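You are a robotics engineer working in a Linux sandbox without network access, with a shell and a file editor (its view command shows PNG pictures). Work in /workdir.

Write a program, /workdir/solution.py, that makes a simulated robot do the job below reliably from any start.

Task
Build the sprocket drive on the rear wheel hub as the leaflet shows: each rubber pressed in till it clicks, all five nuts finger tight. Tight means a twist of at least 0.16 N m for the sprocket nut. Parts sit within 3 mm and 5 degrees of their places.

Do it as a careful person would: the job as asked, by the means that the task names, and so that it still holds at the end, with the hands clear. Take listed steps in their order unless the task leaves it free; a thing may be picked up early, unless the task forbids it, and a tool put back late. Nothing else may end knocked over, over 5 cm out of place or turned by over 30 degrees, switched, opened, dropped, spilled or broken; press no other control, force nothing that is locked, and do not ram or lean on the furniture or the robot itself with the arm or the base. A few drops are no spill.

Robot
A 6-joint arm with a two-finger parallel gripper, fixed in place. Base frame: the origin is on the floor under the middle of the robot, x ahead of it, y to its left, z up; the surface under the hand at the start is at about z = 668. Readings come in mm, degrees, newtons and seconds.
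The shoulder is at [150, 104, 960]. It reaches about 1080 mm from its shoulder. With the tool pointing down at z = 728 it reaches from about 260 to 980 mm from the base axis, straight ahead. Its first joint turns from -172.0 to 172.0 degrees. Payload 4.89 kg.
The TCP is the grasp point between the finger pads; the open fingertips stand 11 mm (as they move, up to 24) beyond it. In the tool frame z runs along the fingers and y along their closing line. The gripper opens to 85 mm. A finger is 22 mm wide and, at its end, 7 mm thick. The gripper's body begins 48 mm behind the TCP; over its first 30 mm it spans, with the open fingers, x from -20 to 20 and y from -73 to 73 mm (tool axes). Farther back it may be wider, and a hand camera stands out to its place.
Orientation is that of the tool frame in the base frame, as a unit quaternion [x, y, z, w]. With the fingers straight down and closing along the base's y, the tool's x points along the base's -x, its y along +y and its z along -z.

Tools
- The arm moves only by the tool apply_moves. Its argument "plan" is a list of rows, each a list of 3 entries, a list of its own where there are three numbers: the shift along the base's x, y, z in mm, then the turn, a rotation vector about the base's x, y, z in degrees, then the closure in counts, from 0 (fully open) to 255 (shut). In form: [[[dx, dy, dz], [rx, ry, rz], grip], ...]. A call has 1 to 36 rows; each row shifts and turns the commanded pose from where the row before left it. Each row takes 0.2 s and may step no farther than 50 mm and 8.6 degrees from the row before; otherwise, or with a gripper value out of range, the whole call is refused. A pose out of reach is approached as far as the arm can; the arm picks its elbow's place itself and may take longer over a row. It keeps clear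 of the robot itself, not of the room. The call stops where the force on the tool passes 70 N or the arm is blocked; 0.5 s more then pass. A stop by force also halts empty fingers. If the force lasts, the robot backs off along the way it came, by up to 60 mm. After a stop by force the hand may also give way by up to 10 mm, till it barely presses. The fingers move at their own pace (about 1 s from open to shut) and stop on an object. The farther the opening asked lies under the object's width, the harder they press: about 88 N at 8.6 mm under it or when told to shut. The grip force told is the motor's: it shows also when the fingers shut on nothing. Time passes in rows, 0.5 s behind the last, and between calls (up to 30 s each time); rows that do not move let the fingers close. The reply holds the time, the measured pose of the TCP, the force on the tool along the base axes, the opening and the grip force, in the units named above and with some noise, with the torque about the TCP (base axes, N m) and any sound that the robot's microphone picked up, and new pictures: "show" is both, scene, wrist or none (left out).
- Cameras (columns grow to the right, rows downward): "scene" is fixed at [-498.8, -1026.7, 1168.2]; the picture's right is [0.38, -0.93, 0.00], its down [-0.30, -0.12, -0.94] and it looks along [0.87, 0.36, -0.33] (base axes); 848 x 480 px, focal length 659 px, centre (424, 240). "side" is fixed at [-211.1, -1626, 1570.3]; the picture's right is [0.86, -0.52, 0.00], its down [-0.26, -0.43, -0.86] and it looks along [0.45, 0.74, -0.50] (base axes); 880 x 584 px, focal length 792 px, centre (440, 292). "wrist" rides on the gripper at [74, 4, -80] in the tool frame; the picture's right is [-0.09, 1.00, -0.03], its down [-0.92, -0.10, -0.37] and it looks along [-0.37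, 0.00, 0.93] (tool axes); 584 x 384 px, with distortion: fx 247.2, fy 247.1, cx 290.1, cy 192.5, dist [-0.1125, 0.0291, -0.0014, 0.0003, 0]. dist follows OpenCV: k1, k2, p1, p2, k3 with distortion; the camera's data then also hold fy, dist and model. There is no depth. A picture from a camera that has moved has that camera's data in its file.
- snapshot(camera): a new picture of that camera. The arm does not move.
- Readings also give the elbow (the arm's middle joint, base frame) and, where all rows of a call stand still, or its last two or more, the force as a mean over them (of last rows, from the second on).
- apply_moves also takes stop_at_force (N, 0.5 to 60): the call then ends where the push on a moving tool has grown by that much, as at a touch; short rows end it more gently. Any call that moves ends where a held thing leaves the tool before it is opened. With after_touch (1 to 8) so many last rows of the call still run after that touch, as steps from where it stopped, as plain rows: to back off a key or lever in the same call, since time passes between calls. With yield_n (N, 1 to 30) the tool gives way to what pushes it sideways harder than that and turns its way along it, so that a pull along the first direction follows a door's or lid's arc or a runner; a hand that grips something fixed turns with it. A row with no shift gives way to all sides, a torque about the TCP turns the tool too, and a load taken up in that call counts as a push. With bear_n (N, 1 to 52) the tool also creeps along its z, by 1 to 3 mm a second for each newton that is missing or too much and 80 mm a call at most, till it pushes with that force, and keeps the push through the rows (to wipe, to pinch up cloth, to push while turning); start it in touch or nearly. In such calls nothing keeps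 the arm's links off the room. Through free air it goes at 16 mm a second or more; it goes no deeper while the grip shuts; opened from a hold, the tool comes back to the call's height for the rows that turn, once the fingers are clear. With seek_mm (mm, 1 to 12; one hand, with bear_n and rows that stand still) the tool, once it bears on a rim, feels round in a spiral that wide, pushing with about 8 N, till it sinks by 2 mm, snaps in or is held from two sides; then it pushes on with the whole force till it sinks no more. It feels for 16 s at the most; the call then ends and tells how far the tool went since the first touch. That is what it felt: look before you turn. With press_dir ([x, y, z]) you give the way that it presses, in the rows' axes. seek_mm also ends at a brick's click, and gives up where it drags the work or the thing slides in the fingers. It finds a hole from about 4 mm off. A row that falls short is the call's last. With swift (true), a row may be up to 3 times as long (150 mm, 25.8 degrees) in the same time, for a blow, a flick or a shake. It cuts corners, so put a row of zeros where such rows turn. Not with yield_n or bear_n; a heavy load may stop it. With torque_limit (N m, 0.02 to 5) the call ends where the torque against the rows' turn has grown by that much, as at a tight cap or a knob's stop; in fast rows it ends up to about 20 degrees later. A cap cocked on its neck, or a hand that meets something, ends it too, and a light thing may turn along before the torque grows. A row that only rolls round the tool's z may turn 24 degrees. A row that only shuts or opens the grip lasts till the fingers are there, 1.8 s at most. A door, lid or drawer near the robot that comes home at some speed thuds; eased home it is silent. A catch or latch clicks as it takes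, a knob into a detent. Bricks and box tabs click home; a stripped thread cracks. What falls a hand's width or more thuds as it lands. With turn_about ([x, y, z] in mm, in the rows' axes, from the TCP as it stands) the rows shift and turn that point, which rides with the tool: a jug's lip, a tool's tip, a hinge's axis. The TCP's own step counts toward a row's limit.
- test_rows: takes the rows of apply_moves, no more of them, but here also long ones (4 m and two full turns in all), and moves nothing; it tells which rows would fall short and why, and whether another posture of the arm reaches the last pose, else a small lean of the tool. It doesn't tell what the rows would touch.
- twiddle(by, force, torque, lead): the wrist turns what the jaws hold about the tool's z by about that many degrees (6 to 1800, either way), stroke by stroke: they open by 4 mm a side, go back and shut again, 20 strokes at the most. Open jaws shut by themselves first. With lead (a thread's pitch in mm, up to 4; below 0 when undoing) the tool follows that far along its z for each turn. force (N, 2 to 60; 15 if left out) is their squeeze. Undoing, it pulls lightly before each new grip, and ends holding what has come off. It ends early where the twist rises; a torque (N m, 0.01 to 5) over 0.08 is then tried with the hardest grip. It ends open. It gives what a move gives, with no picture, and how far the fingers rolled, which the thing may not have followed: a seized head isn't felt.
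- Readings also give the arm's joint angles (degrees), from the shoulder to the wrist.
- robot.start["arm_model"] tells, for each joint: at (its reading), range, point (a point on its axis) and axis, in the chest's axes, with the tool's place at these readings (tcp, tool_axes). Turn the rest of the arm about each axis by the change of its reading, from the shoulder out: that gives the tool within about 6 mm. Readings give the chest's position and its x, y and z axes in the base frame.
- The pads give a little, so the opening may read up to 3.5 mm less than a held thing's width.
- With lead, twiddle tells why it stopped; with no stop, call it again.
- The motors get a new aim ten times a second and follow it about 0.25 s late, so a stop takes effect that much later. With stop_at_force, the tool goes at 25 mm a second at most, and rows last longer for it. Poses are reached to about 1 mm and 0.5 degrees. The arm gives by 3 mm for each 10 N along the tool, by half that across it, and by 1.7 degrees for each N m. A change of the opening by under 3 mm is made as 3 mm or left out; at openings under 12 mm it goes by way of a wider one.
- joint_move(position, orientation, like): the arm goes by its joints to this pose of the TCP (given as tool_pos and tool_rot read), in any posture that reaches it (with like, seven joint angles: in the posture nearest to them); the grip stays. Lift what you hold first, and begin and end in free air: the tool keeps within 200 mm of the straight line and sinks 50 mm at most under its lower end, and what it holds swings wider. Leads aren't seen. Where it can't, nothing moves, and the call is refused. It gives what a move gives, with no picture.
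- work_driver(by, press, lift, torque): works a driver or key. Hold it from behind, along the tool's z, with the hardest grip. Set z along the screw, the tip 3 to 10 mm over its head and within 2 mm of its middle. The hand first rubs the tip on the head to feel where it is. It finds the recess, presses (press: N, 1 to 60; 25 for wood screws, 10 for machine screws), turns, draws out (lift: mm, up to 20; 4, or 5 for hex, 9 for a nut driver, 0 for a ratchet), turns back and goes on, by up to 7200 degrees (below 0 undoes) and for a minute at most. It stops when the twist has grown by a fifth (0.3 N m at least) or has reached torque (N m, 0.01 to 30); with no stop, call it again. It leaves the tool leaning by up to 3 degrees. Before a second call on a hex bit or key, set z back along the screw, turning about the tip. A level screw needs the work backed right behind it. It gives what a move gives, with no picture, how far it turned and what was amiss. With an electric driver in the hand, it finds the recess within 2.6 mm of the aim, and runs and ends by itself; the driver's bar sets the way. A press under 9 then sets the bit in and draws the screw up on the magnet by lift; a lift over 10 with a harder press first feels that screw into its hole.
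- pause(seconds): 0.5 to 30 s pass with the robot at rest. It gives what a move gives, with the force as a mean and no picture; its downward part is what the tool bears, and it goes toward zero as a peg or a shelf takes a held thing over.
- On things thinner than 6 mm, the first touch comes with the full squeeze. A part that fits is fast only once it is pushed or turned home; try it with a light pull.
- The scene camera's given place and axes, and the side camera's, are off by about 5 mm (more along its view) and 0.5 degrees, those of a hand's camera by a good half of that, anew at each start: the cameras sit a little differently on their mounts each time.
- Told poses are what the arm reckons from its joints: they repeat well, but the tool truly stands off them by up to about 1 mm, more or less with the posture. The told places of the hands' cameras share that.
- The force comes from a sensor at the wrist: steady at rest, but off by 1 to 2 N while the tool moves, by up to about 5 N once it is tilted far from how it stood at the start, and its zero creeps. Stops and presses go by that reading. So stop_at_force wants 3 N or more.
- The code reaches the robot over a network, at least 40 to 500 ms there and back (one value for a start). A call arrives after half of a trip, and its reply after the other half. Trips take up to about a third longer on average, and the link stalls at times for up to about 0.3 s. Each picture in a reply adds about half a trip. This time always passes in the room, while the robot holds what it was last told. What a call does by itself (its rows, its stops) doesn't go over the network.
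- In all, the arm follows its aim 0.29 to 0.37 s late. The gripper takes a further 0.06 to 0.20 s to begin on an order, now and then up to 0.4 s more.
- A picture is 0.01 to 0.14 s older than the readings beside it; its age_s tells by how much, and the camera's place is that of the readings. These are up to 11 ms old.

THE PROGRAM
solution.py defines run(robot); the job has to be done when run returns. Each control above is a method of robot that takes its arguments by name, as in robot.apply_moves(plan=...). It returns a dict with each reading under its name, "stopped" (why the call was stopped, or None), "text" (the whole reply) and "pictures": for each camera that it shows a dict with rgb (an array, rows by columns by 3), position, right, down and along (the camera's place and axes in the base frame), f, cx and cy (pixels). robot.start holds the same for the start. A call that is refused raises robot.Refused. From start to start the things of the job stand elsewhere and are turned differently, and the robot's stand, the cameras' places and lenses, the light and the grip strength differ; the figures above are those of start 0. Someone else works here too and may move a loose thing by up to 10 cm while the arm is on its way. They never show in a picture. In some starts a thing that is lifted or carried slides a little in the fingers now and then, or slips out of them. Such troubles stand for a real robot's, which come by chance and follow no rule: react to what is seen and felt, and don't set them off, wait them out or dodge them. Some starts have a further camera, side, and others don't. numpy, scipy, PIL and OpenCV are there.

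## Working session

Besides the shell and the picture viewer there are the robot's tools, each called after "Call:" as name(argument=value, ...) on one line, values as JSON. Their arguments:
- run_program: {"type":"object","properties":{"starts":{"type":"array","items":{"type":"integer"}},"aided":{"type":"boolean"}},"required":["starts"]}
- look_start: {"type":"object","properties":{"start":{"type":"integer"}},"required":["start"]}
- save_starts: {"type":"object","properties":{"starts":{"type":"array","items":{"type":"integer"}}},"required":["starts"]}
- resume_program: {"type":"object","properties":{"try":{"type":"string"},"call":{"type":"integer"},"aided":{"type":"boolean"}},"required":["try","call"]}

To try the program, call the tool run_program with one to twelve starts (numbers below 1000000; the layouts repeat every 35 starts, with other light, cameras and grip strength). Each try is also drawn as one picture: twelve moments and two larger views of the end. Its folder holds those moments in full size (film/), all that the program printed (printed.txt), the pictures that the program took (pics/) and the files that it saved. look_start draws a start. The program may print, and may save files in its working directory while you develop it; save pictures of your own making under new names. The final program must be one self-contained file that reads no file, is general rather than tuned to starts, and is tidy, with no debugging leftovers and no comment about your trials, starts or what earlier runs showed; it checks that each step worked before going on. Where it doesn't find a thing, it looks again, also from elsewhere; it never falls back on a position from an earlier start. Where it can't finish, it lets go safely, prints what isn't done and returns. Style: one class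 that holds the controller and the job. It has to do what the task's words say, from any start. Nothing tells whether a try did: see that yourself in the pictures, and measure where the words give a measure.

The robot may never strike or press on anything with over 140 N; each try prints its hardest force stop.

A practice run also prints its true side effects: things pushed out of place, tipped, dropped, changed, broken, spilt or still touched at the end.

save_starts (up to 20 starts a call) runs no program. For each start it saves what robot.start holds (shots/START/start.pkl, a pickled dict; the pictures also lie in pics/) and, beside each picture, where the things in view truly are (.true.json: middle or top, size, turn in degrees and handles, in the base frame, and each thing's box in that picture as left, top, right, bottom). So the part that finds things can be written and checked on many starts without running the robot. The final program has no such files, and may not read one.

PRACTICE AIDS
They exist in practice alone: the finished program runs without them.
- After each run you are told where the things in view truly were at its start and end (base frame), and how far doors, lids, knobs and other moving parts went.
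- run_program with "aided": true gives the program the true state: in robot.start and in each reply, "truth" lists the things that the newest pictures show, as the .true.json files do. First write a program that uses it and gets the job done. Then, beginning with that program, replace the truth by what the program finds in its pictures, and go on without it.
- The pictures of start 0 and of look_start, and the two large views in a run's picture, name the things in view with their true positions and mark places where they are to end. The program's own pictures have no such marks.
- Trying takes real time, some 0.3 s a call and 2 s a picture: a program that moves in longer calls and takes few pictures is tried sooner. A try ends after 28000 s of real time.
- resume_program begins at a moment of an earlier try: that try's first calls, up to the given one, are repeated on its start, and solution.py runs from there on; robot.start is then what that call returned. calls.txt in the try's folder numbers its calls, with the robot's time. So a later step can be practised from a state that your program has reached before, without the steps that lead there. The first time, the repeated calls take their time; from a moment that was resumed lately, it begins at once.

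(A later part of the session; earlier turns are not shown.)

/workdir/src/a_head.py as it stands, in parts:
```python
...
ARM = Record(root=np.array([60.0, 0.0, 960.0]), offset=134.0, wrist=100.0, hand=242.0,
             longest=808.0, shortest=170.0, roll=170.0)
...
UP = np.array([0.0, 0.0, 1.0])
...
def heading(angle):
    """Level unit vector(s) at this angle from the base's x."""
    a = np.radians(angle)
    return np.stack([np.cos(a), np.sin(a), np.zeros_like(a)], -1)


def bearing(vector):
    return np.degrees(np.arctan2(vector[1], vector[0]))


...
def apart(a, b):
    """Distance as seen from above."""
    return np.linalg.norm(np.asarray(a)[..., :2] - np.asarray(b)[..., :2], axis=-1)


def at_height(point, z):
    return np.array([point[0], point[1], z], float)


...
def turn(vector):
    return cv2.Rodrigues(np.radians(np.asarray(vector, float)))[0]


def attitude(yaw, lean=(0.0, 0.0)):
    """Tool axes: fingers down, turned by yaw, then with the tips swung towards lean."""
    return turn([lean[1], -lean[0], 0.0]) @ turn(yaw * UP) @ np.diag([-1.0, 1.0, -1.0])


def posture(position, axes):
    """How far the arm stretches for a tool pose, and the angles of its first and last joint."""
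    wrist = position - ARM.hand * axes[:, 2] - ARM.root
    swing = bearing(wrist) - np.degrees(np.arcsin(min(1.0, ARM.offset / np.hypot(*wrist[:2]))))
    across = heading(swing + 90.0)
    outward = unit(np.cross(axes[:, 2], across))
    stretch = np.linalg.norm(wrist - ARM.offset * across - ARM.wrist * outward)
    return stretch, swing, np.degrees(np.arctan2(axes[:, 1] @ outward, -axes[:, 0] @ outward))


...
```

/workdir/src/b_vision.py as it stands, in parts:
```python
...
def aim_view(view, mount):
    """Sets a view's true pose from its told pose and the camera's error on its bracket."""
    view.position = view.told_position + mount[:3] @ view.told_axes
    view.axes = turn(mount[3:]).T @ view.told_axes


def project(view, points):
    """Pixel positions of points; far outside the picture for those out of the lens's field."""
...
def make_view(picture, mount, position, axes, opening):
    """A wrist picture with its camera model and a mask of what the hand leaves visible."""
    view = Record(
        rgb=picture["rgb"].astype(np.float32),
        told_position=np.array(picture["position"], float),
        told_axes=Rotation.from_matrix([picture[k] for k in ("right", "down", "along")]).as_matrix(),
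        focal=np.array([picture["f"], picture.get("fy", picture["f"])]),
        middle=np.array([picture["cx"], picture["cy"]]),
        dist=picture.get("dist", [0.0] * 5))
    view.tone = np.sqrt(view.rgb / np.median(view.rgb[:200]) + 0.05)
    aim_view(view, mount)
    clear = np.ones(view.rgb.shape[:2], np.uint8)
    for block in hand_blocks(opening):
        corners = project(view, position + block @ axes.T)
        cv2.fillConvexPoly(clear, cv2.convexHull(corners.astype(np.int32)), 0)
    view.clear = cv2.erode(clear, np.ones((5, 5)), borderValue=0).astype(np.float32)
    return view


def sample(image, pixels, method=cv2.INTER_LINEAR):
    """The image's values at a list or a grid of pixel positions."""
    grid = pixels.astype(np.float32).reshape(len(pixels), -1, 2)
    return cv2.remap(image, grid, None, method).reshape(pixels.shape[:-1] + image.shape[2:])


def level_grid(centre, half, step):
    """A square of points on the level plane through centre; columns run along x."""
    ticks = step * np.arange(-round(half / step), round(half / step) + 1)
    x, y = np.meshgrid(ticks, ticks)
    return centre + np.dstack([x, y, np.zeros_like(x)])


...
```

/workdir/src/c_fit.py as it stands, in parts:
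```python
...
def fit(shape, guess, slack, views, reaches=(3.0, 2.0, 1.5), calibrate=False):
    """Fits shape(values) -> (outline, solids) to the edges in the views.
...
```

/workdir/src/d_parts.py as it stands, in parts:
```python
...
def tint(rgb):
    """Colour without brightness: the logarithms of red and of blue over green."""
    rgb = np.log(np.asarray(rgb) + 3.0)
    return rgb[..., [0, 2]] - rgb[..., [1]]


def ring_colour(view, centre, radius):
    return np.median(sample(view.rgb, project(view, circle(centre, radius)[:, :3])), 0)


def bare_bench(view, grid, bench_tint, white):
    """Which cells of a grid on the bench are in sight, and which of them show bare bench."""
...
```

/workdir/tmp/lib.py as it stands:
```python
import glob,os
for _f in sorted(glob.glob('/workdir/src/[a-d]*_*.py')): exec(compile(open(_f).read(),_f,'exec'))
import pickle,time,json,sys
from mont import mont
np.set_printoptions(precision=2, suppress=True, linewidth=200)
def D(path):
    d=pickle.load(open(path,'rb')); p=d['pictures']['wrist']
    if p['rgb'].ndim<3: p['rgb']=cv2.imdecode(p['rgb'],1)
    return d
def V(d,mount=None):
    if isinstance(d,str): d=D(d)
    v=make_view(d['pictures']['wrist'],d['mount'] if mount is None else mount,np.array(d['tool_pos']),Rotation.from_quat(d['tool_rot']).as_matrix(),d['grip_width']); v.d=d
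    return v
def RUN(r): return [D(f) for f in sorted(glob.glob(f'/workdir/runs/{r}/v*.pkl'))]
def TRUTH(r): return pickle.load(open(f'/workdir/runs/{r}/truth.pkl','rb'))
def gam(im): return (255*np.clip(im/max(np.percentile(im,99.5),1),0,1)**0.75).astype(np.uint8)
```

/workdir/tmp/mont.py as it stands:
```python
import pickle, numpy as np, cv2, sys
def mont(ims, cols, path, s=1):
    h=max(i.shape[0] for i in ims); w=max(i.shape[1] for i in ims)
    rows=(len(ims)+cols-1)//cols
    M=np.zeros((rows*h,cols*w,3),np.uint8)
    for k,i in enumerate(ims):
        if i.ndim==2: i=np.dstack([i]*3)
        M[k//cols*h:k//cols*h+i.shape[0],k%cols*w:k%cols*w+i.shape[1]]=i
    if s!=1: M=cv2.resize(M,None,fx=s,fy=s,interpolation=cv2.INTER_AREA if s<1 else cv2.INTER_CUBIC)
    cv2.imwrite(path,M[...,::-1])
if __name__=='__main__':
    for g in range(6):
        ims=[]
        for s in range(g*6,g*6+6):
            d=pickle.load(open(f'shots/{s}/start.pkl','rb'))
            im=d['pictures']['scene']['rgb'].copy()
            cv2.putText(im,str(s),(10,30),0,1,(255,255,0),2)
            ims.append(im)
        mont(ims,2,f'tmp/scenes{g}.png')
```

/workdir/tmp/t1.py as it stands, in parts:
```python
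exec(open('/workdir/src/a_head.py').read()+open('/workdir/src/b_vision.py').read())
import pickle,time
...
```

```bash
cd /workdir; mkdir -p old && cp -r src old/src1; cd src; mkdir -p ../old/x; mv x_*.py ../old/x/; python3 - <<'E'
s=open('b_vision.py').read()
s=s.replace("view.position = view.told_position + mount[:3] @ view.told_axes","view.position = view.told_position + view.tool_axes @ mount[:3]")
s=s.replace("""        told_position=np.array(picture["position"], float),""","""        tool_axes=axes,
        told_position=np.array(picture["position"], float),""")
open('b_vision.py','w').write(s)
s=open('a_head.py').read()
a=s.index('def attitude'); b=s.index('def posture')
s=s[:a]+'''def attitude(yaw, tilt=0.0):
    """Tool axes: fingers down and turned by yaw, then their tips swung away from the camera."""
    return turn(yaw * UP) @ turn([0.0, -tilt, 0.0]) @ np.diag([-1.0, 1.0, -1.0])


'''+s[b:]
open('a_head.py','w').write(s)
E
cd ../tmp; cat >> lib.py <<'E'
NAMES={'sleeve':'distance sleeve','rubber':'cush rubber','nut':'sprocket nut','spacer':'wheel spacer','carrier':'sprocket carrier','sprocket':'rear sprocket'}
E
cat > t23.py <<'E'
from lib import *
def recal(r):
    ds=RUN(r); st=dict(ds[-1]['state']); m=ds[-1]['mount'].copy()
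    v=V(ds[0]); m[:3]=(m[:3]@v.told_axes)@v.tool_axes
    vs=[V(d,m) for d in ds if d['by']=='find_hub'][-2:]+[V(d,m) for d in ds if d['by']=='measure_hub']
    x,sup=fit(hub_shape,np.r_[st['hub'],st['pocket'],st['wide'],st['tall'],m],np.r_[9,9,9,3,.05,.05,3,3,1e-4,.4,.4,.4],vs,(6,4,2,1.5,1.5),calibrate=True)
    T=TRUTH(r); b=[t for t in T if t['name']=='sprocket carrier'][0]['foot_top_z'][0]
    err=x[2]-68*x[5]-b; x[2]-=err; x[8]+=err; print(r,x[6:],sup)
    for v in vs: aim_view(v,x[6:])
    white=np.median([tint(ring_colour(v,x[:3],60*x[4])) for v in vs],0)
    bt=np.median([tint(ring_colour(v,at_height(x[:3]-150*heading(bearing(x[:3]-ARM.root)),b),60)) for v in vs[:2]],0)
    return Record(hub=x[:3],wide=x[4],tall=x[5],bench=b,white=white,bt=bt,T=T,views=[V(d,x[6:]) for d in ds if d['by']=='work'])
if __name__=='__main__':
  for r in ['010_start5','010_start18','007_start3']: recal(r)
  ims=[]
  for r in ['006_start0','006_start7','006_start20','006_start34']:
    s=recal(r)
    g=level_grid(at_height(s.hub-80*heading(bearing(s.hub-ARM.root)),s.bench),620,2)
    B=[bare_bench(v,g,s.bt,s.white) for v in s.views[:6]]
    seen=np.array([b[0] for b in B]); bare=np.array([b[1] for b in B])
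    dist=np.array([apart(g,v.position) for v in s.views[:6]])+1e4*~seen
    k=dist.argmin(0)
    rgb=np.take_along_axis(np.array([sample(v.rgb,project(v,g)) for v in s.views[:6]]),k[None,...,None],0)[0]*seen.any(0)[...,None]
    im=gam(rgb); a=bare.any(0)
    im[a]=(im[a]*.6+np.array([0,0,100])).astype(np.uint8)
    ims.append(im[::-1])
  mont(ims,2,'m.png')
E
python3 t23.py
```

```text
010_start5 [ 0.33  1.02 -5.13 -0.37  0.27  0.08] 0.8846153846153846
010_start18 [-3.89 -0.29  2.9  -0.29  0.38  0.07] 0.9126946672958943
007_start3 [ 1.45  1.01 -1.27  0.08  0.    0.23] 0.9462616822429907
006_start0 [ 5.06  1.99 -5.54 -0.36  0.13 -0.23] 0.7260834014717906
006_start7 [-1.1  -3.44  2.66  0.09  0.08  0.09] 0.8229942100909843
006_start20 [ 4.39 -1.24 -8.78 -0.28 -0.02 -0.1 ] 0.839740995548361
006_start34 [ 3.67 -0.41 -7.01  0.11  0.45  0.01] 0.9081214109926169
```

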